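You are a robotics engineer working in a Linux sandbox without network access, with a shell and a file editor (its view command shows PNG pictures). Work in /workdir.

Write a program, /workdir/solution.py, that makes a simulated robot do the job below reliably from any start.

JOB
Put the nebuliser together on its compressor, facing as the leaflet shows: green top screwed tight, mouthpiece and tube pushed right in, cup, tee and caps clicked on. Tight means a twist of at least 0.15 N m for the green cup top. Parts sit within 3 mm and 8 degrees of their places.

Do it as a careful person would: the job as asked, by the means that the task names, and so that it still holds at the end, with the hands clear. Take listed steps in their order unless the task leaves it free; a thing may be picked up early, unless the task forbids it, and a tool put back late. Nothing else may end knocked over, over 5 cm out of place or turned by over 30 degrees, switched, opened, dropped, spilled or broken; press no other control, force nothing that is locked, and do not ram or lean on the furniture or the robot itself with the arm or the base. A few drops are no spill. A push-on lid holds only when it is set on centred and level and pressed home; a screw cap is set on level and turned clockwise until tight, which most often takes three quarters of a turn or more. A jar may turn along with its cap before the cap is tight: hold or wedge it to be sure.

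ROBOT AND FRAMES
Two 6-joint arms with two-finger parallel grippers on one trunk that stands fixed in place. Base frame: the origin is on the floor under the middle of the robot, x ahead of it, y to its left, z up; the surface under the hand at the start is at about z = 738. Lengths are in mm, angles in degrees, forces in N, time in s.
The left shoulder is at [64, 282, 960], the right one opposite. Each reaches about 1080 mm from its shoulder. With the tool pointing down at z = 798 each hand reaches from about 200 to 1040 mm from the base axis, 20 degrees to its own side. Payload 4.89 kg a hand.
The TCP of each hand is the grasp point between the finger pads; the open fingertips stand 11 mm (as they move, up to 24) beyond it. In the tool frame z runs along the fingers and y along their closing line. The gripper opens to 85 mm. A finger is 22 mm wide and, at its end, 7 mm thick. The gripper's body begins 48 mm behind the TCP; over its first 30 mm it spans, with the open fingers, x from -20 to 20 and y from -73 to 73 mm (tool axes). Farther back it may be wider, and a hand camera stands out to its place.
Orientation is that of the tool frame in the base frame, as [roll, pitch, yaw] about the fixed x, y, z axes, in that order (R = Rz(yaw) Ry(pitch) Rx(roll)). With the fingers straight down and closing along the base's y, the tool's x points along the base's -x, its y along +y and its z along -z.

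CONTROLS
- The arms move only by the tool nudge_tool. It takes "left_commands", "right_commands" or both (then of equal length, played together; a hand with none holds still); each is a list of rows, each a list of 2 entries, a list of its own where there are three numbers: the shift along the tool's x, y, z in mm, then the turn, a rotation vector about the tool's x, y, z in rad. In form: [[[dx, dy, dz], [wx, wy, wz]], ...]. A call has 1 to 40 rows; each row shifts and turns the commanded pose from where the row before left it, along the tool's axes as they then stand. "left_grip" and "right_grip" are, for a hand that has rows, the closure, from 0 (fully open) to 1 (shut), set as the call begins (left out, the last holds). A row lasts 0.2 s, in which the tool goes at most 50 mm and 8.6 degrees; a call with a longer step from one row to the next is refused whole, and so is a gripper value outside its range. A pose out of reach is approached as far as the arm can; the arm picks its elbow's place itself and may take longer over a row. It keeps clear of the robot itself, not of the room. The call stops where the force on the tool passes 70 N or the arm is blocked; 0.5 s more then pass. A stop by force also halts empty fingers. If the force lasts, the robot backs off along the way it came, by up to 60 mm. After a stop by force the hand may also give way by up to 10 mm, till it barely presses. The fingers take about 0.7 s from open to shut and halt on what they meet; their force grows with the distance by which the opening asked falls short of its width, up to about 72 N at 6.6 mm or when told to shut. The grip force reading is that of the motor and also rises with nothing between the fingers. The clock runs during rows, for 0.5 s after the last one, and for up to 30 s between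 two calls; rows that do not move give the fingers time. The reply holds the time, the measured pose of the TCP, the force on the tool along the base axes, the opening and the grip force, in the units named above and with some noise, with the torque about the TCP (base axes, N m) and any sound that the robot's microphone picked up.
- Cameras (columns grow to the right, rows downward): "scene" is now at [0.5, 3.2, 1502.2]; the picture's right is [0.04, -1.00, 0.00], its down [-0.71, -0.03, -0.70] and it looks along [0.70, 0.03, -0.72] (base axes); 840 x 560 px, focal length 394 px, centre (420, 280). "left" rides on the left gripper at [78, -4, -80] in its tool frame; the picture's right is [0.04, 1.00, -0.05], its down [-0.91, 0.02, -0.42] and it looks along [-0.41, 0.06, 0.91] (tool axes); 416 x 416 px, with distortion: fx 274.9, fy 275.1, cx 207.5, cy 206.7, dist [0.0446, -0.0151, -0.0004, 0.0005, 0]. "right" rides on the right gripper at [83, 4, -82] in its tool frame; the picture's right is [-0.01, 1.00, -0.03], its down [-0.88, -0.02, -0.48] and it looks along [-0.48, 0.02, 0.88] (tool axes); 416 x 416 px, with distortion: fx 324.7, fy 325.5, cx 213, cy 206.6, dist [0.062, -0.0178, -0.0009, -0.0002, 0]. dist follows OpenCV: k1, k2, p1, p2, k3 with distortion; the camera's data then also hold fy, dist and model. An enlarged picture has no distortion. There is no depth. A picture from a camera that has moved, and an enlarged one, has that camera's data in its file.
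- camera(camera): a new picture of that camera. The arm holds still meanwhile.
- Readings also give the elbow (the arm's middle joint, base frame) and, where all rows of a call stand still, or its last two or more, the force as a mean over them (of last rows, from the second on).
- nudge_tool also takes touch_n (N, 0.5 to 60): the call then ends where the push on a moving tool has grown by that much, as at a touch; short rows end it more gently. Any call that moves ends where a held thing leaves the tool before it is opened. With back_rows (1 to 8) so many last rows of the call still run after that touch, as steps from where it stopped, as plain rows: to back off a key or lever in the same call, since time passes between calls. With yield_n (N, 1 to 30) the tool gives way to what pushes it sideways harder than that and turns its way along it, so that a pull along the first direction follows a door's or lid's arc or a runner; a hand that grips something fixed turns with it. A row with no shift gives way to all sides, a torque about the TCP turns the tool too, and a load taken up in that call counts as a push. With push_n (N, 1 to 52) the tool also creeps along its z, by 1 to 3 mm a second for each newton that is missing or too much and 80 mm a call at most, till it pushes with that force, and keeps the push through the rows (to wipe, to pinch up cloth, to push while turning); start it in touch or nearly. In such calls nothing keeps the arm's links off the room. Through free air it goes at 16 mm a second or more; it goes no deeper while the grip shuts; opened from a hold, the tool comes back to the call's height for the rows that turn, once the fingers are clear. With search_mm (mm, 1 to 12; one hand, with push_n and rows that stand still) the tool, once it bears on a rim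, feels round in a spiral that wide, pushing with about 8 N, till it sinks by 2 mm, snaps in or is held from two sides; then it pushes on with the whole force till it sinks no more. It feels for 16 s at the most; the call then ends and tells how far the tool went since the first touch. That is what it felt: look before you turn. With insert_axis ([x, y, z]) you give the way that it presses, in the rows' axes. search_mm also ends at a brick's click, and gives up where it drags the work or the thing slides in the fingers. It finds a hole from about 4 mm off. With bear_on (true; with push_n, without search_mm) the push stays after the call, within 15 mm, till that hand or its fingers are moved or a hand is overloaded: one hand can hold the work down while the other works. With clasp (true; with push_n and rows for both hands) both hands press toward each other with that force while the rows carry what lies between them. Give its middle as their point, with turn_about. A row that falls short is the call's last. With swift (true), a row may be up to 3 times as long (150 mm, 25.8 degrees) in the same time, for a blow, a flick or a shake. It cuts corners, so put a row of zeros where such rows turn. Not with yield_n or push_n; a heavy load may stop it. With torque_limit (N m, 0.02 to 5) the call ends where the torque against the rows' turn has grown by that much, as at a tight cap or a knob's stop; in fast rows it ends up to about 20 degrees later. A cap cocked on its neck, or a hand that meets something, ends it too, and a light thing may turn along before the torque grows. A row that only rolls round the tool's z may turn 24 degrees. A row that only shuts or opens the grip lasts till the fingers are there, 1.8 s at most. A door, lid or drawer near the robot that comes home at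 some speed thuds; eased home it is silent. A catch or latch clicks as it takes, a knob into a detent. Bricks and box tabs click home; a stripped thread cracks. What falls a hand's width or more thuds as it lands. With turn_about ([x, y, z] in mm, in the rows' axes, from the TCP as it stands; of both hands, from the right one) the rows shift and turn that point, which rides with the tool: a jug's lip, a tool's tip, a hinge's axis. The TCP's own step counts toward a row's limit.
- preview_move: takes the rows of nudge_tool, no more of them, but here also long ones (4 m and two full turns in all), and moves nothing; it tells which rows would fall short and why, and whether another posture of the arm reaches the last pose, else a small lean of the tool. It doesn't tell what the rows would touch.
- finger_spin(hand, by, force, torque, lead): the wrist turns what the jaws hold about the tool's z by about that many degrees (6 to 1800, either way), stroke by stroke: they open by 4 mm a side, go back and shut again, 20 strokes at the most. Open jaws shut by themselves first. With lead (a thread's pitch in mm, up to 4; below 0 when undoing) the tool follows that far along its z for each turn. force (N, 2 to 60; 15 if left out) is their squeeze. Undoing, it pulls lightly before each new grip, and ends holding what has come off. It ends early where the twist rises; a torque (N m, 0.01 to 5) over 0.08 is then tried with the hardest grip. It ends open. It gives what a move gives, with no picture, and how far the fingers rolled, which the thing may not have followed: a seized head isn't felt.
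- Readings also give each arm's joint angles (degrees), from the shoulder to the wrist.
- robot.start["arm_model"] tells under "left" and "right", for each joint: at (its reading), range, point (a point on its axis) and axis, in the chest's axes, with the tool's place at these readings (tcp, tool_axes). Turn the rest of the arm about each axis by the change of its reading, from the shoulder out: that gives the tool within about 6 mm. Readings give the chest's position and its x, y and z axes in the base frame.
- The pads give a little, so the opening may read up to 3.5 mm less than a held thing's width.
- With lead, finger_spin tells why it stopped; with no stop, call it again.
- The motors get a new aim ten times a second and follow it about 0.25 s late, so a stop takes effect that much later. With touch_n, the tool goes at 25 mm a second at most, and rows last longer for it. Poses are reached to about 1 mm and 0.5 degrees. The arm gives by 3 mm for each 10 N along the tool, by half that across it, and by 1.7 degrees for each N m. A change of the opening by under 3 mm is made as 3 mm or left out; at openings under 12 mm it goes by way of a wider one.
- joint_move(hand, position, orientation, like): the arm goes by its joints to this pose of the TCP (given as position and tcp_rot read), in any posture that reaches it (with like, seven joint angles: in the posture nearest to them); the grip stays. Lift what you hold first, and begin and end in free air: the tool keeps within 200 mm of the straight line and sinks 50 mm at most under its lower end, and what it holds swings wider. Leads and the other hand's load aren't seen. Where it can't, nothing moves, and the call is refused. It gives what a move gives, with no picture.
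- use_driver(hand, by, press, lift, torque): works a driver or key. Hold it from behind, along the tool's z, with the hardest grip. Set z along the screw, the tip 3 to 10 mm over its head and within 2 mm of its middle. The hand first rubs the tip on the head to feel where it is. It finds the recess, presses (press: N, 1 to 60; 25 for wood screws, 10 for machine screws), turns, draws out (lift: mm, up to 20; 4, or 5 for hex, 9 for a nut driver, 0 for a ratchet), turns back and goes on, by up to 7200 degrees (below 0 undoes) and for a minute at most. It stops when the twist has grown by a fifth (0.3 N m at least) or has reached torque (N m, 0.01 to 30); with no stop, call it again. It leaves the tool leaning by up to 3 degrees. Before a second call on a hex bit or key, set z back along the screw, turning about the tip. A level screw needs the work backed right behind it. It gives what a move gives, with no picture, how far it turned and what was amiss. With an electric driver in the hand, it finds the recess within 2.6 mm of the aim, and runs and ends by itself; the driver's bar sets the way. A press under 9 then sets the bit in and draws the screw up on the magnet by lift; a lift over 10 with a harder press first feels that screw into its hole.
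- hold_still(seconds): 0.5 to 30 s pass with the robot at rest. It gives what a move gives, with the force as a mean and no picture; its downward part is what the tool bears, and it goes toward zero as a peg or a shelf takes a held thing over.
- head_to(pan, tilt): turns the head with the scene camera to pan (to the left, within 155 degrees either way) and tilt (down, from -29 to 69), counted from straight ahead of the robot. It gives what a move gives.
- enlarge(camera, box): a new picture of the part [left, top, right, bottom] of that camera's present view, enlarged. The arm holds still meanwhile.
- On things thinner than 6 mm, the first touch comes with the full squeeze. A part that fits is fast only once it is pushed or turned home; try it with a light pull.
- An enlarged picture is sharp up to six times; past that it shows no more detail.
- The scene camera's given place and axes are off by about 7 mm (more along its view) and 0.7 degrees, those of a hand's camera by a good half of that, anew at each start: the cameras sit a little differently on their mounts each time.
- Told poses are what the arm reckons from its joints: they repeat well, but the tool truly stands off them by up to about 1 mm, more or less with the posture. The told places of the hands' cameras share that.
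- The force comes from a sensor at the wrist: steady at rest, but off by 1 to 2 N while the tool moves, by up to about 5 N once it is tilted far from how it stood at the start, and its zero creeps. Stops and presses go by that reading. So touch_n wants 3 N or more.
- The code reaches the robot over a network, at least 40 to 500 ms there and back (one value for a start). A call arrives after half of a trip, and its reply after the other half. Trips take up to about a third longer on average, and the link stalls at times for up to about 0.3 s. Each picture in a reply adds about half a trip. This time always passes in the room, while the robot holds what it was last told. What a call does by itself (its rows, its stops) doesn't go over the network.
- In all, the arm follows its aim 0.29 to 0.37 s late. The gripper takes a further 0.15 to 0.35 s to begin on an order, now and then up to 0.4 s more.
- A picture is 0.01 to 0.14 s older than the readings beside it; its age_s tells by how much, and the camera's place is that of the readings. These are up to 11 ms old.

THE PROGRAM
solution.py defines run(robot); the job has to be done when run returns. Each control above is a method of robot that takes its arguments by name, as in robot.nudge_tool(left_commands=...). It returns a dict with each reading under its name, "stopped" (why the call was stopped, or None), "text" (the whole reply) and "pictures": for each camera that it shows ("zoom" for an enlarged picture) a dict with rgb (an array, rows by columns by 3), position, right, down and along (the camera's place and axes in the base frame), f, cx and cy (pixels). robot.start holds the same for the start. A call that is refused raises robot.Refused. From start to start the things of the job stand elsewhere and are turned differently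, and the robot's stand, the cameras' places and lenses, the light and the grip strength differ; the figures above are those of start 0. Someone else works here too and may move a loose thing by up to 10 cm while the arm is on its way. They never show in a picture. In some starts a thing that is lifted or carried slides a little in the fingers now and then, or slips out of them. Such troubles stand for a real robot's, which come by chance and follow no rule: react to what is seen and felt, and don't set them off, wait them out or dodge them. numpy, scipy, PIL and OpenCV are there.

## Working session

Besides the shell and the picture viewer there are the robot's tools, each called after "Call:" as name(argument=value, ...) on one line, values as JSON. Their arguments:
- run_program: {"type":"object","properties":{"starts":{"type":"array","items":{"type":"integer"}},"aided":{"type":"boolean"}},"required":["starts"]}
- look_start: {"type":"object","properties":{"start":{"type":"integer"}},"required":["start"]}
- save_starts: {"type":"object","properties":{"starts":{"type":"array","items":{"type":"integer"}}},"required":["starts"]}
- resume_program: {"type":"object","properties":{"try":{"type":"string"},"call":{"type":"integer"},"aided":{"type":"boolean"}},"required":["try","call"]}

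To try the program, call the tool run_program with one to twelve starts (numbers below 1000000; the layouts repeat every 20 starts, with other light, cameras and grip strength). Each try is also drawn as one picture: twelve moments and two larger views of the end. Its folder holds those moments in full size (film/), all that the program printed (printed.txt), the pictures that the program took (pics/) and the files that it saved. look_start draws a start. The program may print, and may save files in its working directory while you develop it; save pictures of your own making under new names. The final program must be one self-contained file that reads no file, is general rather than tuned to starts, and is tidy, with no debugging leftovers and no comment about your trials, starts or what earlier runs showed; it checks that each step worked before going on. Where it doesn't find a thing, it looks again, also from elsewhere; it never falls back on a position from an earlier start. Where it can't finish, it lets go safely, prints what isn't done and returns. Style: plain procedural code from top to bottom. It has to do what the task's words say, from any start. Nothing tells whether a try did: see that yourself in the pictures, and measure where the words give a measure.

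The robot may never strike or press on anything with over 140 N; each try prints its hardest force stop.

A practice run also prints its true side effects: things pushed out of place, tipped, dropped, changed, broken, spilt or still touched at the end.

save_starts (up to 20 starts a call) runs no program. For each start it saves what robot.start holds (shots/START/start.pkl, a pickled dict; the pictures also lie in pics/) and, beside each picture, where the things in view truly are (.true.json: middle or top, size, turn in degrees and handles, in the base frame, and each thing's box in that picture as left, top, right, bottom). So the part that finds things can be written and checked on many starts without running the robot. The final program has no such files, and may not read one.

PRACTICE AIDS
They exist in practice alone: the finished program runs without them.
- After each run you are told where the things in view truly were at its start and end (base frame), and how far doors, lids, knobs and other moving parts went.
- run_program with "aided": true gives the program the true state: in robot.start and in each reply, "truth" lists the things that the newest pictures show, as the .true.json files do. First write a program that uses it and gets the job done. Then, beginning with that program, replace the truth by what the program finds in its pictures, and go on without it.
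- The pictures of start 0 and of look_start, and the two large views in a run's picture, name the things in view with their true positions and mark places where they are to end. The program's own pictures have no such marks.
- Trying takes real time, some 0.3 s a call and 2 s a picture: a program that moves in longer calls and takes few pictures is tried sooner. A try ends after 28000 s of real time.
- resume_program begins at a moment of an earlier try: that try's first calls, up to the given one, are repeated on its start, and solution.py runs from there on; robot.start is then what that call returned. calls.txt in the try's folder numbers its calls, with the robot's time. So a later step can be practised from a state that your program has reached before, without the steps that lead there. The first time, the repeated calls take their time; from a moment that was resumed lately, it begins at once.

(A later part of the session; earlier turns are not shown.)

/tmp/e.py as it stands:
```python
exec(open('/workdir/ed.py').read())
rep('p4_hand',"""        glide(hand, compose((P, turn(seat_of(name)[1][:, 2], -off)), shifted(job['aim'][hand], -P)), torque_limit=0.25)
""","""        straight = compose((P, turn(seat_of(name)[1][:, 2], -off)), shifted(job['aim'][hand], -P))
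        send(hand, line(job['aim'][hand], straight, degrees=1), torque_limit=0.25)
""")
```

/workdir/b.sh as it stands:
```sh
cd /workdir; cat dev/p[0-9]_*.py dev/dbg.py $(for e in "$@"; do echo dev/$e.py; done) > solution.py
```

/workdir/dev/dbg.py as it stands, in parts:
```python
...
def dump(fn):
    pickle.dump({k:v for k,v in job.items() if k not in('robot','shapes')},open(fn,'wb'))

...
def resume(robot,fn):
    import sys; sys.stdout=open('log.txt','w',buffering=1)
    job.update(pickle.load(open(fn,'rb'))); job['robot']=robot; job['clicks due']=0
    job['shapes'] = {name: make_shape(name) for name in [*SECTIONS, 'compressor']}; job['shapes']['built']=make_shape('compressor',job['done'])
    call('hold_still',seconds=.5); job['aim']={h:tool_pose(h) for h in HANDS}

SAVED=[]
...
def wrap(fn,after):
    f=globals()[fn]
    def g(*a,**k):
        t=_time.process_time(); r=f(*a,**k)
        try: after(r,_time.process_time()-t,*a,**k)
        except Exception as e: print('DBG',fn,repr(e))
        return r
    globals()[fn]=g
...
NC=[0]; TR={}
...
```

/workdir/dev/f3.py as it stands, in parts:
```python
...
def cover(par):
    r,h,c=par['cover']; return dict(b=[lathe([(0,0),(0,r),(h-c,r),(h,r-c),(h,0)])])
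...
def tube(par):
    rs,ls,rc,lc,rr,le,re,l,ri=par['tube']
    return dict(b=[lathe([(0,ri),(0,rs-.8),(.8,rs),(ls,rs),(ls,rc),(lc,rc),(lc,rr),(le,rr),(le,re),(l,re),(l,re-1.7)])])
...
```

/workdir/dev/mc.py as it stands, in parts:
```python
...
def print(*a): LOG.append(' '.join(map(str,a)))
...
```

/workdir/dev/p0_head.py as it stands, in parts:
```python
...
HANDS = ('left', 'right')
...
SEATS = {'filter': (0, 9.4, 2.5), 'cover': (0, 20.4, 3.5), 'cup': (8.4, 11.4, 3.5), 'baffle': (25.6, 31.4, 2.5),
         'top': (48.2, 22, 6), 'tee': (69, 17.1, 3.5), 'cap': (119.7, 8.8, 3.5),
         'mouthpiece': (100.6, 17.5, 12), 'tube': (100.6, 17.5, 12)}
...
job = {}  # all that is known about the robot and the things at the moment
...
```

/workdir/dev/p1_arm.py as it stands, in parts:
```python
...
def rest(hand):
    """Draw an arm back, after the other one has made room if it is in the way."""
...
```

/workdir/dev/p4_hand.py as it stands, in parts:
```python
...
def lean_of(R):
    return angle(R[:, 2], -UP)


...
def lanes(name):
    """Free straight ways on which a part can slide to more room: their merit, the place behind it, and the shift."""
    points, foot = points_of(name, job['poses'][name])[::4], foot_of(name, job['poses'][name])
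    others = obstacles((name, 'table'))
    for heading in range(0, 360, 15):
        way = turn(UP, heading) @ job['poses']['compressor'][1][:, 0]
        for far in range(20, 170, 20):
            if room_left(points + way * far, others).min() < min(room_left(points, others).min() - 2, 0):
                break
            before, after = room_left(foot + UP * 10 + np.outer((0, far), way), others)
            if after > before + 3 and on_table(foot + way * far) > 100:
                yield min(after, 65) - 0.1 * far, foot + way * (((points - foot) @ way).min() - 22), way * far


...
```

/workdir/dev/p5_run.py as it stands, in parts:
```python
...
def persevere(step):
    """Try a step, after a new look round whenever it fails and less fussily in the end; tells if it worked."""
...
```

```bash
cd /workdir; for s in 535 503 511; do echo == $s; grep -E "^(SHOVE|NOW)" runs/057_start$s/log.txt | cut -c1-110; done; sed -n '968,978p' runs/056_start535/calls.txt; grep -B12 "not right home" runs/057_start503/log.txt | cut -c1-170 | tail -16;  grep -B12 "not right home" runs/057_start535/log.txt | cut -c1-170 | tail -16
```

```text
== 535
SHOVE filter 201 left by [-18.   8.   0.] lean 0 0.3s
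SHOVED filter from [766. 178. 749.] (0, 0)
NOW filter [757. 182. 749.] (0, 0)
SHOVE cover 305 right by [ 92. -39.  -0.] lean 20 0.2s
SHOVED cover from [ 722. -113.  749.] (0, 19)
NOW cover [ 807. -151.  749.] (0, 13)
SHOVE cup 435 left by [20. -3.  0.] lean 0 0.4s
SHOVED cup from [504. 294. 749.] (90, -49)
NOW cup [509. 289. 749.] (90, -47)
NOW cup [435.  50. 749.] (90, 43)
SHOVE baffle 717 left by [ 3. 20.  0.] lean 0 0.3s
SHOVED baffle from [468. 197. 750.] (0, -1)
NOW baffle [470. 203. 750.] (0, -1)
SHOVE top 831 left by [-12. -16.   0.] lean 0 0.4s
SHOVED top from [382. 227. 749.] (0, -2)
NOW top [374. 217. 750.] (0, -2)
SHOVE tee 983 left by [13. 15.  0.] lean 0 0.5s
SHOVED tee from [554. 163. 749.] (94, -119)
NOW tee [562. 173. 748.] (101, -121)
SHOVE cap 1160 right by [-12.  16.   0.] lean 0 0.4s
SHOVED cap from [ 460. -131.  748.] (0, -1)
NOW cap [ 452. -120.  749.] (0, -1)
SHOVE mouthpiece 1258 right by [-79.  13.   0.] lean 0 0.5s
SHOVED mouthpiece from [ 668. -278.  752.] (104, -111)
NOW mouthpiece [ 601. -263.  748.] (98, 55)
SHOVE tube 1520 right by [19.  7. -0.] lean 0 0.4s
SHOVED tube from [ 832. -278.  748.] (90, -89)
NOW tube [ 839. -276.  749.] (90, -90)
== 503
SHOVE filter 198 left by [ 9. 39.  0.] lean 0 0.4s
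SHOVED filter from [761. 352. 744.] (0, 0)
NOW filter [768. 384. 744.] (0, 0)
SHOVE cover 299 left by [19.  6.  0.] lean 0 0.4s
SHOVED cover from [670. 412. 744.] (0, 91)
NOW cover [678. 414. 744.] (0, 92)
SHOVE cup 429 left by [14. 15.  0.] lean 0 0.4s
SHOVED cup from [435. 212. 744.] (90, -74)
NOW cup [440. 224. 744.] (90, -69)
SHOVE baffle 579 left by [-15.  14.   0.] lean 0 0.5s
SHOVED baffle from [483. 100. 744.] (0, -1)
NOW baffle [479. 102. 745.] (0, -1)
SHOVE top 696 left by [  1. -20.   0.] lean 0 0.5s
SHOVED top from [686. 279. 744.] (0, -4)
NOW top [686. 269. 745.] (0, -4)
SHOVE tee 845 left by [ -5. -19.   0.] lean 0 0.4s
SHOVED tee from [797. 293. 744.] (91, -102)
NOW tee [793. 283. 744.] (91, -103)
SHOVE cap 1019 left by [-14. -15.   0.] lean 0 0.5s
SHOVED cap from [559. 122. 744.] (0, -1)
NOW cap [552. 114. 744.] (0, -1)
SHOVE mouthpiece 1139 right by [60.  2.  0.] lean 0 0.3s
SHOVED mouthpiece from [ 709. -111.  744.] (101, 135)
NOW mouthpiece [ 747. -112.  744.] (99, 154)
SHOVE tube 1463 right by [ 10. -17.   0.] lean 0 0.2s
SHOVED tube from [ 878. -236.  744.] (90, -164)
NOW tube [ 885. -246.  744.] (90, -164)
== 511
SHOVE filter 207 left by [-19.   7.   0.] lean 0 0.2s
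SHOVED filter from [610. 187. 747.] (0, 0)
NOW filter [601. 190. 747.] (0, 0)
SHOVE cover 311 right by [12. 16. -0.] lean 0 0.3s
SHOVED cover from [ 722. -115.  747.] (0, 87)
NOW cover [ 728. -107.  747.] (0, 87)
SHOVE cup 435 left by [ 7. 19.  0.] lean 0 0.3s
SHOVED cup from [565. 378. 746.] (90, 105)
NOW cup [561. 392. 746.] (90, 105)
SHOVE baffle 599 left by [-40.  -6.   0.] lean 0 0.4s
SHOVED baffle from [720. 185. 747.] (0, -1)
NOW baffle [697. 182. 747.] (0, -1)
SHOVE top 707 right by [-18.  -8.   0.] lean 0 0.4s
SHOVED top from [ 505. -156.  747.] (0, -2)
NOW top [ 496. -161.  747.] (0, -2)
SHOVE tee 855 left by [ -2. -20.   0.] lean 0 0.3s
SHOVED tee from [813. 177. 746.] (101, -127)
NOW tee [812. 165. 746.] (101, -128)
SHOVE cap 1024 left by [-19.   8.   0.] lean 0 0.2s
SHOVED cap from [738. 233. 747.] (0, -1)
NOW cap [731. 235. 747.] (0, -1)
SHOVE mouthpiece 1141 right by [-18.  -8.   0.] lean 0 0.3s
SHOVED mouthpiece from [ 630. -147.  747.] (101, -19)
NOW mouthpiece [ 629. -146.  747.] (101, 165)
SHOVE tube 1299 right by [20.  3.  0.] lean 0 0.3s
SHOVED tube from [ 894. -258.  747.] (90, -21)
NOW tube [ 894. -258.  747.] (90, -21)
968 1130.5 s nudge_tool
969 1131.5 s nudge_tool
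970 1131.8 s enlarge
971 1133.7 s nudge_tool
972 1133.9 s preview_move
973 1136.6 s nudge_tool
974 1136.8 s preview_move
975 1136.9 s preview_move
976 1139.7 s nudge_tool
977 1139.8 s camera
978 1140.1 s enlarge
      push [-0.3 -0.1 -5. ] [ 2.  2. 24.] brace [0.8 0.7 0.5] [  3.   2. -21.]
      push [-0.3 -0.  -4.8] [ 1.  1. 20.] brace [0.6 0.7 0.5] [  3.   1. -19.]
      push [ 0.  -0.1 -4.8] [ 0.  1. 17.] brace [0.4 0.8 0.4] [  4.   2. -15.]
      push [-0.1 -0.1 -4.9] [-0.  1. 14.] brace [0.4 0.8 0.5] [  5.   2. -15.]
      push [ 0.5 -0.5 -4.9] [-1.  1. 11.] brace [0.  0.6 0.6] [ 5. -0. -7.]
      push [ 0.5 -0.5 -4.8] [-0.  1.  8.] brace [0.  0.6 0.5] [ 4.  0. -2.]
   fit follow_compressor compressor d [ 1.  1. -0.] [-0.  -0.  -0.2] 0.69 
   fit follow_compressor compressor d [ 1.  1. -0.] [-0.  -0.  -0.2] 0.69 
   fit follow_compressor compressor d [ 1.  1. -0.] [-0.  -0.  -0.2] 0.69 
   fit inspect mouthpiece d [ 4.3 -2.5 -0.8] [-1.1  0.8  0.2] 0.72 [-0.1  0.   5. ] ax [0.  0.1] yaw -1.5
   fit inspect mouthpiece d [ 0.9 -0.4 -0.2] [-1.2  0.9  0.2] 0.72 [-0.1  0.   5. ] ax [0.  0.1] yaw -1.5
   fit inspect mouthpiece d [ 1.2  0.2 -1.3] [-1.8 -0.  -0.2] 0.73 [-0.7  1.   5.1] ax [ 0.4 -0.5] yaw -1.6
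mouthpiece: the mouthpiece is not right home
      push [0.6 0.6 0.9] [-2.  0. 18.] brace [-0.2 -0.2  0.4] [  1.   6. -28.]
      push [0.6 0.5 0.5] [-2.  2.  9.] brace [0.1 0.1 0.6] [ -1.   1. -13.]
      push [0.5 0.5 0.7] [-2.  1.  6.] brace [0.2 0.1 0.5] [-2.  2. -7.]
      push [0.5 0.4 0.9] [-1.  2.  3.] brace [0.3 0.  0.3] [-3.  2. -2.]
      push [0.5 0.4 0.9] [-1.  2.  2.] brace [ 0.3 -0.1  0.3] [-4.  2. -2.]
      push [0.5 0.4 0.9] [-0.  0.  0.] brace [ 0.4 -0.   0.3] [-3.  1. -1.]
   fit follow_compressor compressor d [-0.4 -0.1  0. ] [-0.  -0.  -0.2] 0.67 
   fit follow_compressor compressor d [-0.4 -0.1  0. ] [-0.  -0.  -0.2] 0.67 
   fit follow_compressor compressor d [-0.4 -0.1  0. ] [-0.  -0.  -0.2] 0.67 
   fit inspect mouthpiece d [-0.5 -1.3  0.2] [3.  5.5 0. ] 0.77 [ 0.1 -0.1  1.4] ax [-0.5  1.2] yaw -6.3
   fit inspect mouthpiece d [-0.8 -2.1  0.2] [3.  5.5 0. ] 0.77 [ 0.1 -0.1  1.4] ax [-0.5  1.2] yaw -6.3
   fit inspect mouthpiece d [-1.3 -1.7 -0.2] [3.1 3.8 0.1] 0.79 [0.1 0.1 1.1] ax [-0.6  1.8] yaw -4.7
mouthpiece: the mouthpiece is not right home
```

```bash
cd /workdir && grep -A3 -E "^SHOVE (tube|mouthpiece)" runs/057_start511/log.txt | cut -c1-200; grep -h -A1 "^SHOVE " runs/057_*/log.txt | grep "!" | cut -c1-200
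cat > dev/e34.py <<'EOF'

wrap('plan_shoving',lambda r,t,n:print('SHOVE',n,NC[0],r[0],'by',(r[2][0]-r[1][0]).round(),'lean %.0f'%lean_of(r[1][1]),'%.1fs'%t))
def run(robot):
    resume(robot, '/workdir/runs/057_start535/job_cap.pkl')
    del job['poses']['mouthpiece']
    job['in place']=False
    for step in ('mouthpiece','tube','last check of the top'):
        if not persevere(step): print('Not done',step); break
    for hand in HANDS:
        rest(hand)
    job['saved']=SAVED; dump('job.pkl')
    sys.__stdout__.write(''.join(l for l in open('log.txt') if l.split(':')[0] in SEATS or l.startswith(('Not','The','last','SHOVE','DONE'))))
EOF
sh b.sh e34
```

```text
SHOVE mouthpiece 1141 right by [-18.  -8.   0.] lean 0 0.3s
SHOVED mouthpiece from [ 630. -147.  747.] (101, -19)
mouthpiece: forced shove
   fit follow_compressor compressor d [-0.1  0.6  0. ] [0.  0.  0.2] 0.74 
--
SHOVE tube 1299 right by [20.  3.  0.] lean 0 0.3s
SHOVED tube from [ 894. -258.  747.] (90, -21)
tube: forced shove
   fit follow_compressor compressor d [ 0.1 -0.4  0. ] [ 0.  -0.   0.1] 0.71 
```

Call:
resume_program(try="056_start535", call=976)

```text
start 535: the program ran to its end; ended at 1572 s after 334 calls; force stops 0; side effects: none; picture: runs/058_start535/film.png
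truly, at the start (base frame, mm): nebuliser compressor middle [618.0, -19.0, 791.0], turned -173.0 degrees; felt filter middle [765.0, 177.0, 758.0], turned -111.0 degrees; blue jet baffle middle [468.0, 196.0, 769.0], turned -157.0 degrees; mouthpiece middle [668.0, -278.0, 764.0], turned -21.0 degrees; ribbed tube middle [831.0, -278.0, 760.0], turned -179.0 degrees; filter cover middle [722.0, -114.0, 759.0], turned 19.0 degrees; nebuliser cup middle [504.0, 294.0, 766.0], turned 41.0 degrees; green cup top middle [382.0, 226.0, 766.0], turned -40.0 degrees; white tee piece middle [553.0, 162.0, 761.0], turned -119.0 degrees; orange valve cap middle [460.0, -132.0, 754.0], turned 95.0 degrees; drying rack middle [700.0, -231.0, 756.0], turned -82.0 degrees; nebuliser leaflet middle [916.0, 142.0, 878.0], turned -93.0 degrees
truly, at the end (base frame, mm): nebuliser compressor middle [617.0, -17.0, 791.0], turned -173.0 degrees; felt filter middle [565.0, -57.0, 824.0], turned -134.0 degrees; blue jet baffle middle [640.0, -10.0, 860.0], turned -161.0 degrees; mouthpiece middle [684.0, -5.0, 911.0], turned -174.0 degrees; ribbed tube middle [571.0, -18.0, 911.0], turned -173.0 degrees; filter cover middle [564.0, -57.0, 826.0], turned 5.0 degrees; nebuliser cup middle [640.0, -10.0, 846.0], turned 142.0 degrees; green cup top middle [640.0, -10.0, 878.0], turned 177.0 degrees; white tee piece middle [640.0, -10.0, 909.0], turned -173.0 degrees; orange valve cap middle [640.0, -10.0, 934.0], turned 103.0 degrees
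mouthpiece: the mouthpiece is not found
SHOVE mouthpiece 47 right by [-99. -13.  -0.] lean 20 0.7s
mouthpiece: the mouthpiece had to be slid clear
DONE mouthpiece 196 1396.4 
DONE tube 306 1528.8
```

```bash
cd /workdir; grep -E "roll|!" runs/058_start535/log.txt | tail -12 | cut -c1-150
```

```text
    roll 1 T 0.18 z 0.0 [-0.6 -1.1 12.6]
    roll 1 T 0.50 z 0.0 [-1.2 -1.2 12.7]
```

View /workdir/runs/058_start535/film.png

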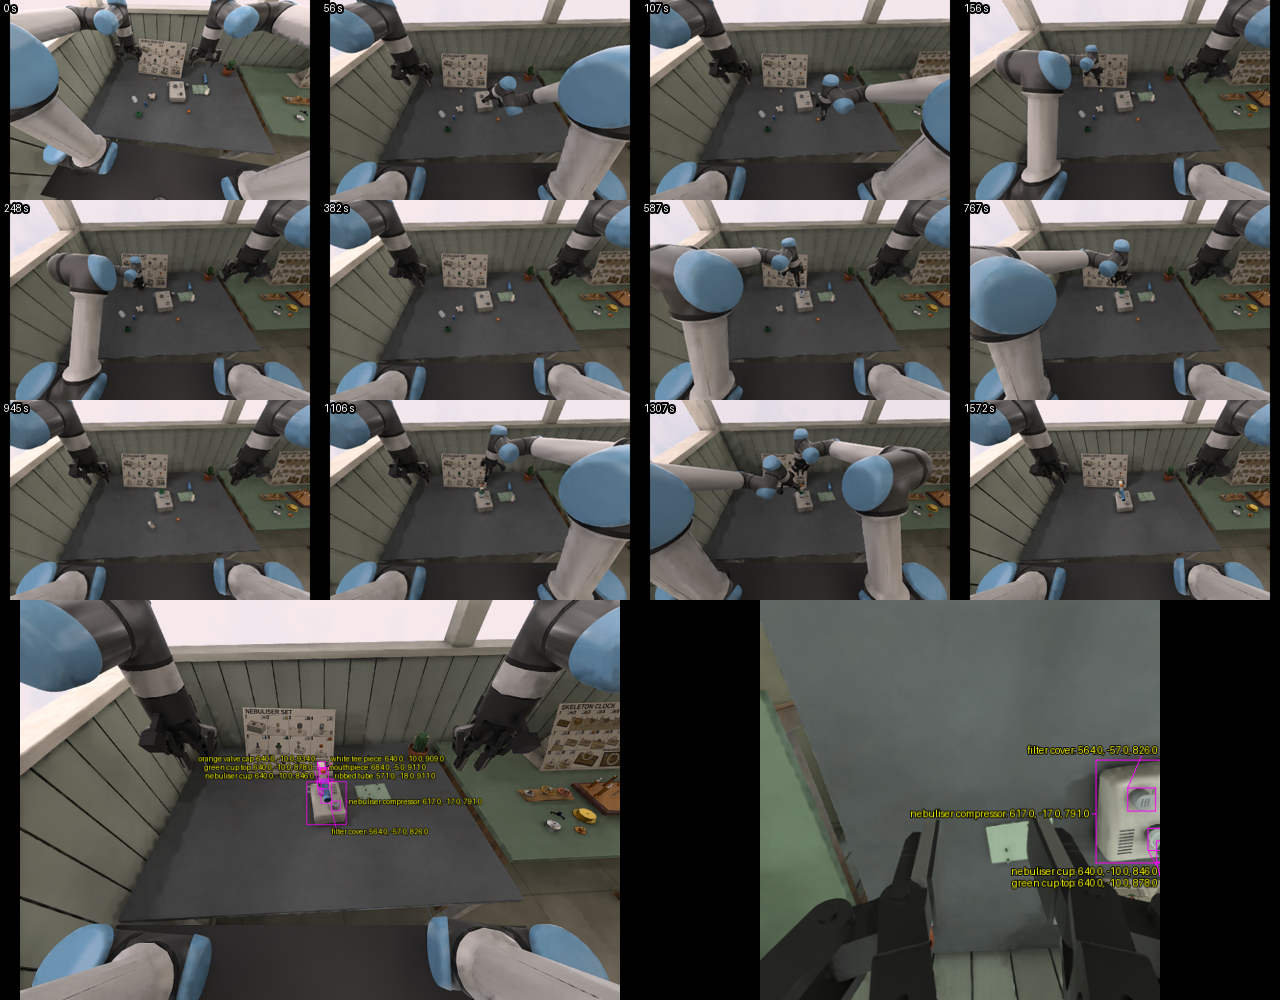

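```bash
cd /workdir && sed -i 's/for far in range(20, 170, 20):/for far in range(30, 170, 15):/' dev/p4_hand.py && (timeout 560 python3 dev/mc2.py 0 100 > /tmp/m0.txt & timeout 560 python3 dev/mc2.py 100 200 > /tmp/m1.txt; wait); cat /tmp/m0.txt /tmp/m1.txt | wc -l; cat /tmp/m0.txt /tmp/m1.txt | grep -v "\['grip'\]" | grep -c "grip"; cat /tmp/m0.txt /tmp/m1.txt | grep -vc "grip"
```

```text
200
29
19
```

```bash
cd /workdir && cat dev/p[0-9]_*.py > solution.py && python3 - <<'EOF'
import ast,builtins,re
src=open('solution.py').read(); t=ast.parse(src)
print('lines',src.count('\n'),'longest',max(map(len,src.split('\n'))))
loads={n.id for n in ast.walk(t) if isinstance(n,ast.Name) and isinstance(n.ctx,ast.Load)}
stores={n.id for n in ast.walk(t) if isinstance(n,ast.Name) and not isinstance(n.ctx,ast.Load)}|{n.arg for n in ast.walk(t) if isinstance(n,ast.arg)}|{n.name for n in ast.walk(t) if isinstance(n,(ast.FunctionDef,ast.ClassDef,ast.ExceptHandler))}|{(a.asname or a.name) for n in ast.walk(t) if isinstance(n,(ast.Import,ast.ImportFrom)) for a in n.names}
print('undefined',loads-stores-set(dir(builtins))); print('unused',stores-loads)
print(re.findall(r"truth|open\(|pickle|imwrite|\.save",src))
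EOF
mkdir -p keep/v6 && cp dev/p[0-9]_*.py keep/v6/ && cp solution.py keep/final6.py
```

```text
lines 1919 longest 120
undefined set()
unused {'_', 'run'}
[]
```

Call:
run_program(starts=[600,601,602,603,604,605,606,607,608,609,610,611])

```text
start 600: the program ran to its end; ended at 1465 s after 1208 calls; force stops 0; side effects: none; picture: runs/059_start600/film.png
truly, at the start (base frame, mm): nebuliser compressor middle [735.0, -4.0, 781.0], turned -109.0 degrees; felt filter middle [886.0, 236.0, 747.0], turned -35.0 degrees; blue jet baffle middle [629.0, 154.0, 759.0], turned -164.0 degrees; mouthpiece middle [805.0, -335.0, 754.0], turned 44.0 degrees; ribbed tube middle [781.0, -188.0, 750.0], turned 7.0 degrees; filter cover middle [615.0, -249.0, 749.0], turned 155.0 degrees; nebuliser cup middle [609.0, -12.0, 756.0], turned 95.0 degrees; green cup top middle [605.0, 326.0, 756.0], turned -103.0 degrees; white tee piece middle [892.0, 160.0, 751.0], turned 73.0 degrees; orange valve cap middle [852.0, -136.0, 744.0], turned 153.0 degrees; drying rack middle [851.0, -331.0, 746.0], turned -94.0 degrees
truly, at the end (base frame, mm): nebuliser compressor middle [734.0, -3.0, 781.0], turned -110.0 degrees; felt filter middle [745.0, -68.0, 814.0], turned -101.0 degrees; blue jet baffle middle [738.0, 21.0, 850.0], turned -169.0 degrees; mouthpiece middle [753.0, 62.0, 899.0], turned -110.0 degrees; ribbed tube middle [715.0, -44.0, 900.0], turned -110.0 degrees; filter cover middle [745.0, -68.0, 816.0], turned -112.0 degrees; nebuliser cup middle [738.0, 20.0, 836.0], turned 79.0 degrees; green cup top middle [738.0, 20.0, 868.0], turned 85.0 degrees; white tee piece middle [738.0, 20.0, 898.0], turned 70.0 degrees; orange valve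 cap middle [738.0, 20.0, 923.0], turned 168.0 degrees
filter: the fingers got no hold of the filter
The nebuliser is put together.

start 601: the program ran to its end; ended at 1462 s after 1063 calls; force stops 0; side effects: none; picture: runs/059_start601/film.png
truly, at the start (base frame, mm): nebuliser compressor middle [636.0, -14.0, 795.0], turned -98.0 degrees; felt filter middle [474.0, -253.0, 760.0], turned 64.0 degrees; blue jet baffle middle [434.0, 100.0, 772.0], turned -17.0 degrees; mouthpiece middle [486.0, -133.0, 762.0], turned 138.0 degrees; ribbed tube middle [591.0, -374.0, 763.0], turned -34.0 degrees; filter cover middle [638.0, -148.0, 762.0], turned 89.0 degrees; nebuliser cup middle [752.0, 131.0, 769.0], turned 1.0 degrees; green cup top middle [439.0, 295.0, 769.0], turned -26.0 degrees; white tee piece middle [648.0, 196.0, 779.0], turned -62.0 degrees; orange valve cap middle [561.0, 225.0, 756.0], turned 163.0 degrees; drying rack middle [689.0, -263.0, 758.0], turned 102.0 degrees; nebuliser leaflet middle [910.0, -52.0, 889.0], turned -92.0 degrees; cactus middle [929.0, -450.0, 830.0], turned -91.0 degrees
truly, at the end (base frame, mm): nebuliser compressor middle [636.0, -13.0, 795.0], turned -99.0 degrees; mouthpiece middle [641.0, 57.0, 919.0], turned -98.0 degrees; ribbed tube middle [624.0, -59.0, 918.0], turned -99.0 degrees; filter cover middle [660.0, -77.0, 831.0], turned 81.0 degrees; nebuliser cup middle [635.0, 11.0, 852.0], turned 156.0 degrees; green cup top middle [635.0, 11.0, 885.0], turned 82.0 degrees; white tee piece middle [635.0, 11.0, 917.0], turned -98.0 degrees; orange valve cap middle [635.0, 11.0, 943.0], turned 140.0 degrees
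The nebuliser is put together.

start 602: the program ran to its end; ended at 1258 s after 1093 calls; force stops 0; side effects: none; picture: runs/059_start602/film.png
truly, at the start (base frame, mm): nebuliser compressor middle [647.0, -8.0, 791.0], turned 143.0 degrees; felt filter middle [587.0, -193.0, 754.0], turned -42.0 degrees; blue jet baffle middle [506.0, 406.0, 767.0], turned -29.0 degrees; mouthpiece middle [708.0, -247.0, 762.0], turned -95.0 degrees; ribbed tube middle [862.0, -151.0, 757.0], turned 152.0 degrees; filter cover middle [879.0, 36.0, 756.0], turned -10.0 degrees; nebuliser cup middle [527.0, 139.0, 769.0], turned -82.0 degrees; green cup top middle [541.0, 256.0, 763.0], turned 28.0 degrees; white tee piece middle [660.0, 212.0, 758.0], turned -58.0 degrees; orange valve cap middle [859.0, 242.0, 749.0], turned -176.0 degrees; drying rack middle [736.0, -281.0, 751.0], turned -95.0 degrees
truly, at the end (base frame, mm): nebuliser compressor middle [647.0, -8.0, 791.0], turned 143.0 degrees; blue jet baffle middle [670.0, -20.0, 870.0], turned -50.0 degrees; mouthpiece middle [711.0, -51.0, 927.0], turned 143.0 degrees; ribbed tube middle [609.0, 27.0, 927.0], turned 143.0 degrees; filter cover middle [572.0, 1.0, 831.0], turned -37.0 degrees; nebuliser cup middle [671.0, -20.0, 854.0], turned -84.0 degrees; green cup top middle [671.0, -20.0, 890.0], turned -145.0 degrees; white tee piece middle [671.0, -20.0, 925.0], turned 143.0 degrees; orange valve cap middle [671.0, -20.0, 954.0], turned 129.0 degrees
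tee: the tee slid in the fingers
The nebuliser is put together.

start 603: the program ran to its end; ended at 1408 s after 1163 calls; force stops 0; side effects: none; picture: runs/059_start603/film.png
truly, at the start (base frame, mm): nebuliser compressor middle [709.0, 54.0, 792.0], turned 107.0 degrees; felt filter middle [762.0, 352.0, 755.0], turned 63.0 degrees; blue jet baffle middle [483.0, 100.0, 768.0], turned -85.0 degrees; mouthpiece middle [702.0, -116.0, 760.0], turned -136.0 degrees; ribbed tube middle [878.0, -236.0, 758.0], turned 106.0 degrees; filter cover middle [670.0, 412.0, 757.0], turned -89.0 degrees; nebuliser cup middle [672.0, 274.0, 765.0], turned 179.0 degrees; green cup top middle [448.0, 233.0, 764.0], turned 96.0 degrees; white tee piece middle [794.0, 293.0, 759.0], turned -102.0 degrees; orange valve cap middle [559.0, 122.0, 751.0], turned 7.0 degrees; drying rack middle [685.0, -220.0, 753.0], turned -57.0 degrees
truly, at the end (base frame, mm): nebuliser compressor middle [709.0, 55.0, 792.0], turned 106.0 degrees; felt filter middle [657.0, 107.0, 829.0], turned 33.0 degrees; blue jet baffle middle [721.0, 31.0, 869.0], turned -84.0 degrees; mouthpiece middle [734.0, -16.0, 925.0], turned 106.0 degrees; ribbed tube middle [700.0, 105.0, 924.0], turned 105.0 degrees; filter cover middle [657.0, 107.0, 831.0], turned -72.0 degrees; nebuliser cup middle [721.0, 31.0, 853.0], turned 139.0 degrees; green cup top middle [721.0, 31.0, 889.0], turned -44.0 degrees; white tee piece middle [721.0, 31.0, 922.0], turned -74.0 degrees; orange valve cap middle [721.0, 31.0, 951.0], turned 10.0 degrees
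The nebuliser is put together.

start 604: the program ran to its end; ended at 1244 s after 1057 calls; force stops 0; side effects: none; picture: runs/059_start604/film.png
truly, at the start (base frame, mm): nebuliser compressor middle [722.0, 4.0, 776.0], turned -169.0 degrees; felt filter middle [918.0, -216.0, 742.0], turned -155.0 degrees; blue jet baffle middle [843.0, 114.0, 754.0], turned 61.0 degrees; mouthpiece middle [747.0, -232.0, 750.0], turned -50.0 degrees; ribbed tube middle [884.0, -300.0, 745.0], turned -162.0 degrees; filter cover middle [711.0, 155.0, 744.0], turned 26.0 degrees; nebuliser cup middle [749.0, 398.0, 751.0], turned 53.0 degrees; green cup top middle [605.0, 250.0, 751.0], turned -168.0 degrees; white tee piece middle [884.0, 186.0, 746.0], turned -142.0 degrees; orange valve cap middle [746.0, 255.0, 738.0], turned 125.0 degrees
truly, at the end (base frame, mm): nebuliser compressor middle [721.0, 5.0, 776.0], turned -170.0 degrees; blue jet baffle middle [743.0, 13.0, 848.0], turned 42.0 degrees; mouthpiece middle [789.0, 22.0, 900.0], turned -170.0 degrees; ribbed tube middle [674.0, 1.0, 900.0], turned -170.0 degrees; filter cover middle [669.0, -39.0, 813.0], turned 10.0 degrees; nebuliser cup middle [744.0, 13.0, 833.0], turned 177.0 degrees; green cup top middle [744.0, 13.0, 866.0], turned -41.0 degrees; white tee piece middle [744.0, 13.0, 897.0], turned -170.0 degrees; orange valve cap middle [744.0, 13.0, 924.0], turned 105.0 degrees
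The nebuliser is put together.

start 605: the program ran to its end; ended at 1476 s after 1301 calls; force stops 0; side effects: none; picture: runs/059_start605/film.png
truly, at the start (base frame, mm): nebuliser compressor middle [686.0, -1.0, 791.0], turned -95.0 degrees; felt filter middle [753.0, 374.0, 757.0], turned 3.0 degrees; blue jet baffle middle [736.0, 329.0, 769.0], turned -168.0 degrees; mouthpiece middle [741.0, -277.0, 764.0], turned -178.0 degrees; ribbed tube middle [883.0, -206.0, 760.0], turned 47.0 degrees; filter cover middle [542.0, 103.0, 759.0], turned -111.0 degrees; nebuliser cup middle [653.0, 327.0, 766.0], turned -117.0 degrees; green cup top middle [557.0, -57.0, 765.0], turned -169.0 degrees; white tee piece middle [686.0, 178.0, 761.0], turned -28.0 degrees; orange valve cap middle [527.0, -180.0, 753.0], turned 64.0 degrees; drying rack middle [742.0, -264.0, 755.0], turned -95.0 degrees
truly, at the end (base frame, mm): nebuliser compressor middle [680.0, 0.0, 791.0], turned -102.0 degrees; felt filter middle [701.0, -64.0, 825.0], turned -53.0 degrees; blue jet baffle middle [681.0, 24.0, 862.0], turned 166.0 degrees; mouthpiece middle [691.0, 69.0, 914.0], turned -103.0 degrees; ribbed tube middle [665.0, -45.0, 914.0], turned -103.0 degrees; filter cover middle [701.0, -65.0, 827.0], turned -103.0 degrees; nebuliser cup middle [681.0, 24.0, 848.0], turned -33.0 degrees; green cup top middle [681.0, 24.0, 881.0], turned 15.0 degrees; white tee piece middle [681.0, 24.0, 912.0], turned -103.0 degrees; orange valve cap middle [681.0, 24.0, 938.0], turned 70.0 degrees
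mouthpiece: the mouthpiece is not right home
The nebuliser is put together.

start 606: the program ran to its end; ended at 1504 s after 1377 calls; force stops 0; side effects: none; picture: runs/059_start606/film.png
truly, at the start (base frame, mm): nebuliser compressor middle [771.0, -146.0, 791.0], turned 84.0 degrees; felt filter middle [957.0, 197.0, 758.0], turned 169.0 degrees; blue jet baffle middle [661.0, -3.0, 769.0], turned 2.0 degrees; mouthpiece middle [746.0, -324.0, 765.0], turned -119.0 degrees; ribbed tube middle [808.0, -444.0, 763.0], turned -4.0 degrees; filter cover middle [568.0, -439.0, 760.0], turned -55.0 degrees; nebuliser cup middle [751.0, 38.0, 767.0], turned 180.0 degrees; green cup top middle [675.0, 248.0, 766.0], turned -43.0 degrees; white tee piece middle [836.0, 7.0, 761.0], turned 13.0 degrees; orange valve cap middle [637.0, -299.0, 754.0], turned 157.0 degrees; drying rack middle [757.0, -362.0, 756.0], turned -119.0 degrees
truly, at the end (base frame, mm): nebuliser compressor middle [772.0, -147.0, 791.0], turned 76.0 degrees; felt filter middle [753.0, -83.0, 825.0], turned 140.0 degrees; blue jet baffle middle [770.0, -170.0, 861.0], turned -12.0 degrees; mouthpiece middle [759.0, -214.0, 912.0], turned 76.0 degrees; ribbed tube middle [787.0, -103.0, 913.0], turned 76.0 degrees; filter cover middle [753.0, -82.0, 827.0], turned -105.0 degrees; nebuliser cup middle [770.0, -171.0, 847.0], turned 114.0 degrees; green cup top middle [770.0, -171.0, 879.0], turned -153.0 degrees; white tee piece middle [770.0, -171.0, 910.0], turned -104.0 degrees; orange valve cap middle [770.0, -171.0, 936.0], turned 159.0 degrees
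tube: no hand can hold the tee
tube: the fingers got no hold of the tee
tube: the tube is not right home
The nebuliser is put together.

start 607: the program ran to its end; ended at 1758 s after 1316 calls; force stops 0; side effects: none; picture: runs/059_start607/film.png
truly, at the start (base frame, mm): nebuliser compressor middle [636.0, -124.0, 794.0], turned -75.0 degrees; felt filter middle [645.0, 229.0, 757.0], turned 58.0 degrees; blue jet baffle middle [762.0, 302.0, 770.0], turned 85.0 degrees; mouthpiece middle [694.0, -348.0, 759.0], turned -70.0 degrees; ribbed tube middle [852.0, -434.0, 765.0], turned -180.0 degrees; filter cover middle [604.0, -418.0, 759.0], turned -79.0 degrees; nebuliser cup middle [652.0, 287.0, 766.0], turned -25.0 degrees; green cup top middle [644.0, 43.0, 766.0], turned 76.0 degrees; white tee piece middle [755.0, 69.0, 761.0], turned -31.0 degrees; orange valve cap middle [644.0, -260.0, 753.0], turned -73.0 degrees
truly, at the end (base frame, mm): nebuliser compressor middle [634.0, -125.0, 794.0], turned -75.0 degrees; felt filter middle [686.0, -178.0, 831.0], turned 57.0 degrees; blue jet baffle middle [623.0, -102.0, 871.0], turned 130.0 degrees; mouthpiece middle [610.0, -54.0, 927.0], turned -75.0 degrees; ribbed tube middle [644.0, -175.0, 927.0], turned -74.0 degrees; filter cover middle [686.0, -178.0, 833.0], turned -75.0 degrees; nebuliser cup middle [623.0, -102.0, 855.0], turned -36.0 degrees; green cup top middle [623.0, -102.0, 891.0], turned -177.0 degrees; white tee piece middle [623.0, -102.0, 925.0], turned 105.0 degrees; orange valve cap middle [623.0, -102.0, 953.0], turned -148.0 degrees
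filter: the filter is not where it was
mouthpiece: the mouthpiece slipped out of the fingers
mouthpiece: the mouthpiece is not where it was
The nebuliser is put together.

start 608: the program ran to its end; ended at 1232 s after 1122 calls; force stops 0; side effects: none; picture: runs/059_start608/film.png
truly, at the start (base frame, mm): nebuliser compressor middle [613.0, 59.0, 776.0], turned -106.0 degrees; felt filter middle [722.0, -305.0, 742.0], turned 88.0 degrees; blue jet baffle middle [416.0, 234.0, 754.0], turned 174.0 degrees; mouthpiece middle [518.0, -302.0, 744.0], turned 38.0 degrees; ribbed tube middle [790.0, -225.0, 745.0], turned 84.0 degrees; filter cover middle [455.0, -192.0, 744.0], turned -128.0 degrees; nebuliser cup middle [447.0, 173.0, 751.0], turned 8.0 degrees; green cup top middle [762.0, 103.0, 750.0], turned -3.0 degrees; white tee piece middle [551.0, 244.0, 746.0], turned 81.0 degrees; orange valve cap middle [781.0, 345.0, 738.0], turned 76.0 degrees; drying rack middle [678.0, -197.0, 740.0], turned -92.0 degrees
truly, at the end (base frame, mm): nebuliser compressor middle [612.0, 59.0, 776.0], turned -109.0 degrees; mouthpiece middle [630.0, 125.0, 897.0], turned -109.0 degrees; ribbed tube middle [592.0, 17.0, 897.0], turned -109.0 degrees; filter cover middle [624.0, -7.0, 812.0], turned -108.0 degrees; nebuliser cup middle [616.0, 83.0, 832.0], turned -36.0 degrees; green cup top middle [616.0, 83.0, 864.0], turned -85.0 degrees; white tee piece middle [616.0, 83.0, 895.0], turned 71.0 degrees; orange valve cap middle [616.0, 83.0, 921.0], turned 40.0 degrees
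The nebuliser is put together.

start 609: the program ran to its end; ended at 1563 s after 1209 calls; force stops 0; side effects: none; picture: runs/059_start609/film.png
truly, at the start (base frame, mm): nebuliser compressor middle [690.0, 18.0, 785.0], turned -23.0 degrees; felt filter middle [903.0, -115.0, 751.0], turned 179.0 degrees; blue jet baffle middle [800.0, 219.0, 763.0], turned 82.0 degrees; mouthpiece middle [629.0, -194.0, 754.0], turned 54.0 degrees; ribbed tube middle [773.0, -306.0, 758.0], turned -8.0 degrees; filter cover middle [553.0, 113.0, 753.0], turned -172.0 degrees; nebuliser cup middle [585.0, 278.0, 760.0], turned -175.0 degrees; green cup top middle [813.0, -151.0, 760.0], turned 110.0 degrees; white tee piece middle [687.0, 158.0, 755.0], turned 171.0 degrees; orange valve cap middle [656.0, 271.0, 748.0], turned -73.0 degrees; drying rack middle [700.0, -256.0, 750.0], turned -46.0 degrees
truly, at the end (base frame, mm): nebuliser compressor middle [696.0, 34.0, 785.0], turned -26.0 degrees; blue jet baffle middle [674.0, 40.0, 854.0], turned 57.0 degrees; mouthpiece middle [633.0, 60.0, 905.0], turned -25.0 degrees; ribbed tube middle [736.0, 10.0, 905.0], turned -26.0 degrees; filter cover middle [763.0, 39.0, 820.0], turned 152.0 degrees; nebuliser cup middle [674.0, 40.0, 840.0], turned 146.0 degrees; green cup top middle [674.0, 40.0, 873.0], turned 26.0 degrees; white tee piece middle [674.0, 40.0, 903.0], turned 154.0 degrees; orange valve cap middle [674.0, 40.0, 929.0], turned -115.0 degrees
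cup: no click was heard
The nebuliser is put together.

start 610: the program ran to its end; ended at 1551 s after 1215 calls; force stops 0; side effects: none; picture: runs/059_start610/film.png
truly, at the start (base frame, mm): nebuliser compressor middle [680.0, -77.0, 785.0], turned -4.0 degrees; felt filter middle [522.0, -287.0, 748.0], turned -129.0 degrees; blue jet baffle middle [532.0, 102.0, 761.0], turned 121.0 degrees; mouthpiece middle [671.0, -314.0, 754.0], turned -78.0 degrees; ribbed tube middle [902.0, -173.0, 751.0], turned -107.0 degrees; filter cover middle [809.0, -152.0, 750.0], turned 145.0 degrees; nebuliser cup middle [587.0, 126.0, 758.0], turned -179.0 degrees; green cup top middle [653.0, 392.0, 757.0], turned 130.0 degrees; white tee piece middle [828.0, 108.0, 752.0], turned 159.0 degrees; orange valve cap middle [700.0, 240.0, 744.0], turned -147.0 degrees; drying rack middle [715.0, -389.0, 746.0], turned -59.0 degrees
truly, at the end (base frame, mm): nebuliser compressor middle [681.0, -79.0, 785.0], turned -4.0 degrees; blue jet baffle middle [655.0, -82.0, 863.0], turned 118.0 degrees; mouthpiece middle [605.0, -79.0, 919.0], turned -3.0 degrees; ribbed tube middle [731.0, -87.0, 920.0], turned -3.0 degrees; filter cover middle [747.0, -46.0, 825.0], turned 176.0 degrees; nebuliser cup middle [654.0, -82.0, 847.0], turned -59.0 degrees; green cup top middle [654.0, -82.0, 883.0], turned -52.0 degrees; white tee piece middle [654.0, -82.0, 917.0], turned -3.0 degrees; orange valve cap middle [654.0, -82.0, 945.0], turned -160.0 degrees
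The nebuliser is put together.

start 611: the program ran to its end; ended at 1339 s after 1210 calls; force stops 0; side effects: none; picture: runs/059_start611/film.png
truly, at the start (base frame, mm): nebuliser compressor middle [600.0, 13.0, 790.0], turned -7.0 degrees; felt filter middle [610.0, 186.0, 756.0], turned -69.0 degrees; blue jet baffle middle [720.0, 185.0, 768.0], turned -146.0 degrees; mouthpiece middle [629.0, -147.0, 759.0], turned -109.0 degrees; ribbed tube middle [886.0, -256.0, 759.0], turned -112.0 degrees; filter cover middle [722.0, -115.0, 758.0], turned -93.0 degrees; nebuliser cup middle [564.0, 378.0, 765.0], turned -165.0 degrees; green cup top middle [504.0, -157.0, 765.0], turned -4.0 degrees; white tee piece middle [812.0, 176.0, 760.0], turned -127.0 degrees; orange valve cap middle [738.0, 232.0, 753.0], turned -156.0 degrees; drying rack middle [742.0, -244.0, 754.0], turned -109.0 degrees
truly, at the end (base frame, mm): nebuliser compressor middle [599.0, 12.0, 790.0], turned -8.0 degrees; felt filter middle [662.0, 37.0, 824.0], turned -76.0 degrees; blue jet baffle middle [575.0, 11.0, 860.0], turned -168.0 degrees; mouthpiece middle [531.0, 17.0, 911.0], turned -8.0 degrees; ribbed tube middle [645.0, 2.0, 913.0], turned -7.0 degrees; filter cover middle [661.0, 38.0, 826.0], turned -8.0 degrees; nebuliser cup middle [575.0, 11.0, 846.0], turned -50.0 degrees; green cup top middle [575.0, 11.0, 879.0], turned 126.0 degrees; white tee piece middle [575.0, 11.0, 909.0], turned -8.0 degrees; orange valve cap middle [575.0, 11.0, 935.0], turned -174.0 degrees
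cup: the cup slipped out of the fingers
tee: the tee slid in the fingers
The nebuliser is put together.
```

```bash
cd /workdir; cmp solution.py keep/final6.py && cmp solution.py runs/059_start600/solution.py && echo same; python3 - <<'EOF'
import numpy as np,glob,cv2
# compressor(z,yaw), cup, top, tee(+yaw), cap, mouthpiece(+yaw), tube(+yaw), cover(+yaw)
D={600:((781,-110),(738,20,836),(738,20,868),(738,20,898,70),(738,20,923),(753,62,899,-110),(715,-44,900,-110),(745,-68,816,-112)),
601:((795,-99),(635,11,852),(635,11,885),(635,11,917,-98),(635,11,943),(641,57,919,-98),(624,-59,918,-99),(660,-77,831,81)),
602:((791,143),(671,-20,854),(671,-20,890),(671,-20,925,143),(671,-20,954),(711,-51,927,143),(609,27,927,143),(572,1,831,-37)),
603:((792,106),(721,31,853),(721,31,889),(721,31,922,-74),(721,31,951),(734,-16,925,106),(700,105,924,105),(657,107,831,-72)),
604:((776,-170),(744,13,833),(744,13,866),(744,13,897,-170),(744,13,924),(789,22,900,-170),(674,1,900,-170),(669,-39,813,10)),
605:((791,-102),(681,24,848),(681,24,881),(681,24,912,-103),(681,24,938),(691,69,914,-103),(665,-45,914,-103),(701,-65,827,-103)),
606:((791,76),(770,-171,847),(770,-171,879),(770,-171,910,-104),(770,-171,936),(759,-214,912,76),(787,-103,913,76),(753,-82,827,-105)),
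607:((794,-75),(623,-102,855),(623,-102,891),(623,-102,925,105),(623,-102,953),(610,-54,927,-75),(644,-175,927,-74),(686,-178,833,-75)),
608:((776,-109),(616,83,832),(616,83,864),(616,83,895,71),(616,83,921),(630,125,897,-109),(592,17,897,-109),(624,-7,812,-108)),
609:((785,-26),(674,40,840),(674,40,873),(674,40,903,154),(674,40,929),(633,60,905,-25),(736,10,905,-26),(763,39,820,152)),
610:((785,-4),(654,-82,847),(654,-82,883),(654,-82,917,-3),(654,-82,945),(605,-79,919,-3),(731,-87,920,-3),(747,-46,825,176)),
611:((790,-8),(575,11,846),(575,11,879),(575,11,909,-8),(575,11,935),(531,17,911,-8),(645,2,913,-7),(661,38,826,-8))}
rows=[];A=[]
for s,(c,cup,top,tee,cap,m,t,cov) in D.items():
    d=lambda p:np.hypot(p[0]-tee[0],p[1]-tee[1]); k=d(cov)/np.hypot(84.75,39)
    rows.append(np.array([cov[2]-c[0],cup[2]-c[0],top[2]-cup[2],tee[2]-top[2],cap[2]-tee[2],d(m),d(t)])/k)
    A.append([(tee[3]-c[1]+90)%180-90,(cov[3]-c[1]+90)%180-90,(m[3]-c[1]+180)%360-180,(t[3]-c[1]+180)%360-180])
print('start  cover cup top tee cap mouth tube (mm at scale 1) | yaw off: tee cover mouth tube')
for s,r,a in zip(D,rows,A): print(s,r.round(1),a)
print('spread',np.ptp(rows,axis=0).round(1))
print(sorted(glob.glob('runs/059_start600/film/*')))
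tiles=[]
for s in D:
    im=cv2.imread(f'runs/059_start{s}/film.png')[400:600,970:1270]; im=cv2.resize(im[20:150,60:240],None,fx=2.2,fy=2.2,interpolation=cv2.INTER_CUBIC)
    fs=[f for f in sorted(glob.glob(f'runs/059_start{s}/film/*')) if f.endswith(('png','jpg'))]
    big=cv2.imread(fs[11]); h,w=big.shape[:2]; im=cv2.resize(big[int(h*.15):int(h*.72),int(w*.25):int(w*.75)],(396,300),interpolation=cv2.INTER_CUBIC)
    cv2.putText(im,str(s),(4,18),0,.6,(0,255,255),2); tiles.append(im)
cv2.imwrite('/tmp/ends.png',np.vstack([np.hstack(tiles[i:i+4]) for i in (0,4,8)]))
EOF
```

```text
same
start  cover cup top tee cap mouth tube (mm at scale 1) | yaw off: tee cover mouth tube
600 [37.  58.1 33.8 31.7 26.4 47.1 71.9] [0, -2, 0, 0]
601 [36.7 58.1 33.7 32.6 26.5 47.3 72.3] [1, 0, 1, 0]
602 [36.9 58.1 33.2 32.3 26.7 46.7 71.7] [0, 0, 0, 0]
603 [36.6 57.3 33.8 31.  27.2 45.8 72.2] [0, 2, 0, -1]
604 [37.8 58.3 33.7 31.7 27.6 46.9 72.6] [0, 0, 0, 0]
605 [36.8 58.3 33.8 31.7 26.6 47.1 72.4] [-1, -1, -1, -1]
606 [37.1 57.7 32.9 31.9 26.8 45.7 72.2] [0, -1, 0, 0]
607 [36.9 57.6 34.  32.1 26.5 47.  71.8] [0, 0, 0, 1]
608 [37.2 57.8 33.  32.  26.8 45.7 72.5] [0, 1, 0, 0]
609 [36.7 57.6 34.6 31.4 27.3 47.8 72.2] [0, -2, 1, 0]
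610 [37.4 58.  33.7 31.8 26.2 45.9 72.2] [1, 0, 1, 1]
611 [37.3 58.  34.2 31.  26.9 46.  73. ] [0, 0, 0, 1]
spread [1.2 1.  1.6 1.6 1.4 2.1 1.3]
['runs/059_start600/film/00_0s.png', 'runs/059_start600/film/01_46s.png', 'runs/059_start600/film/02_99s.png', 'runs/059_start600/film/03_157s.png', 'runs/059_start600/film/04_248s.png', 'runs/059_start600/film/05_363s.png', 'runs/059_start600/film/06_500s.png', 'runs/059_start600/film/07_653s.png', 'runs/059_start600/film/08_808s.png', 'runs/059_start600/film/09_995s.png', 'runs/059_start600/film/10_1226s.png', 'runs/059_start600/film/11_1465s.png']
```

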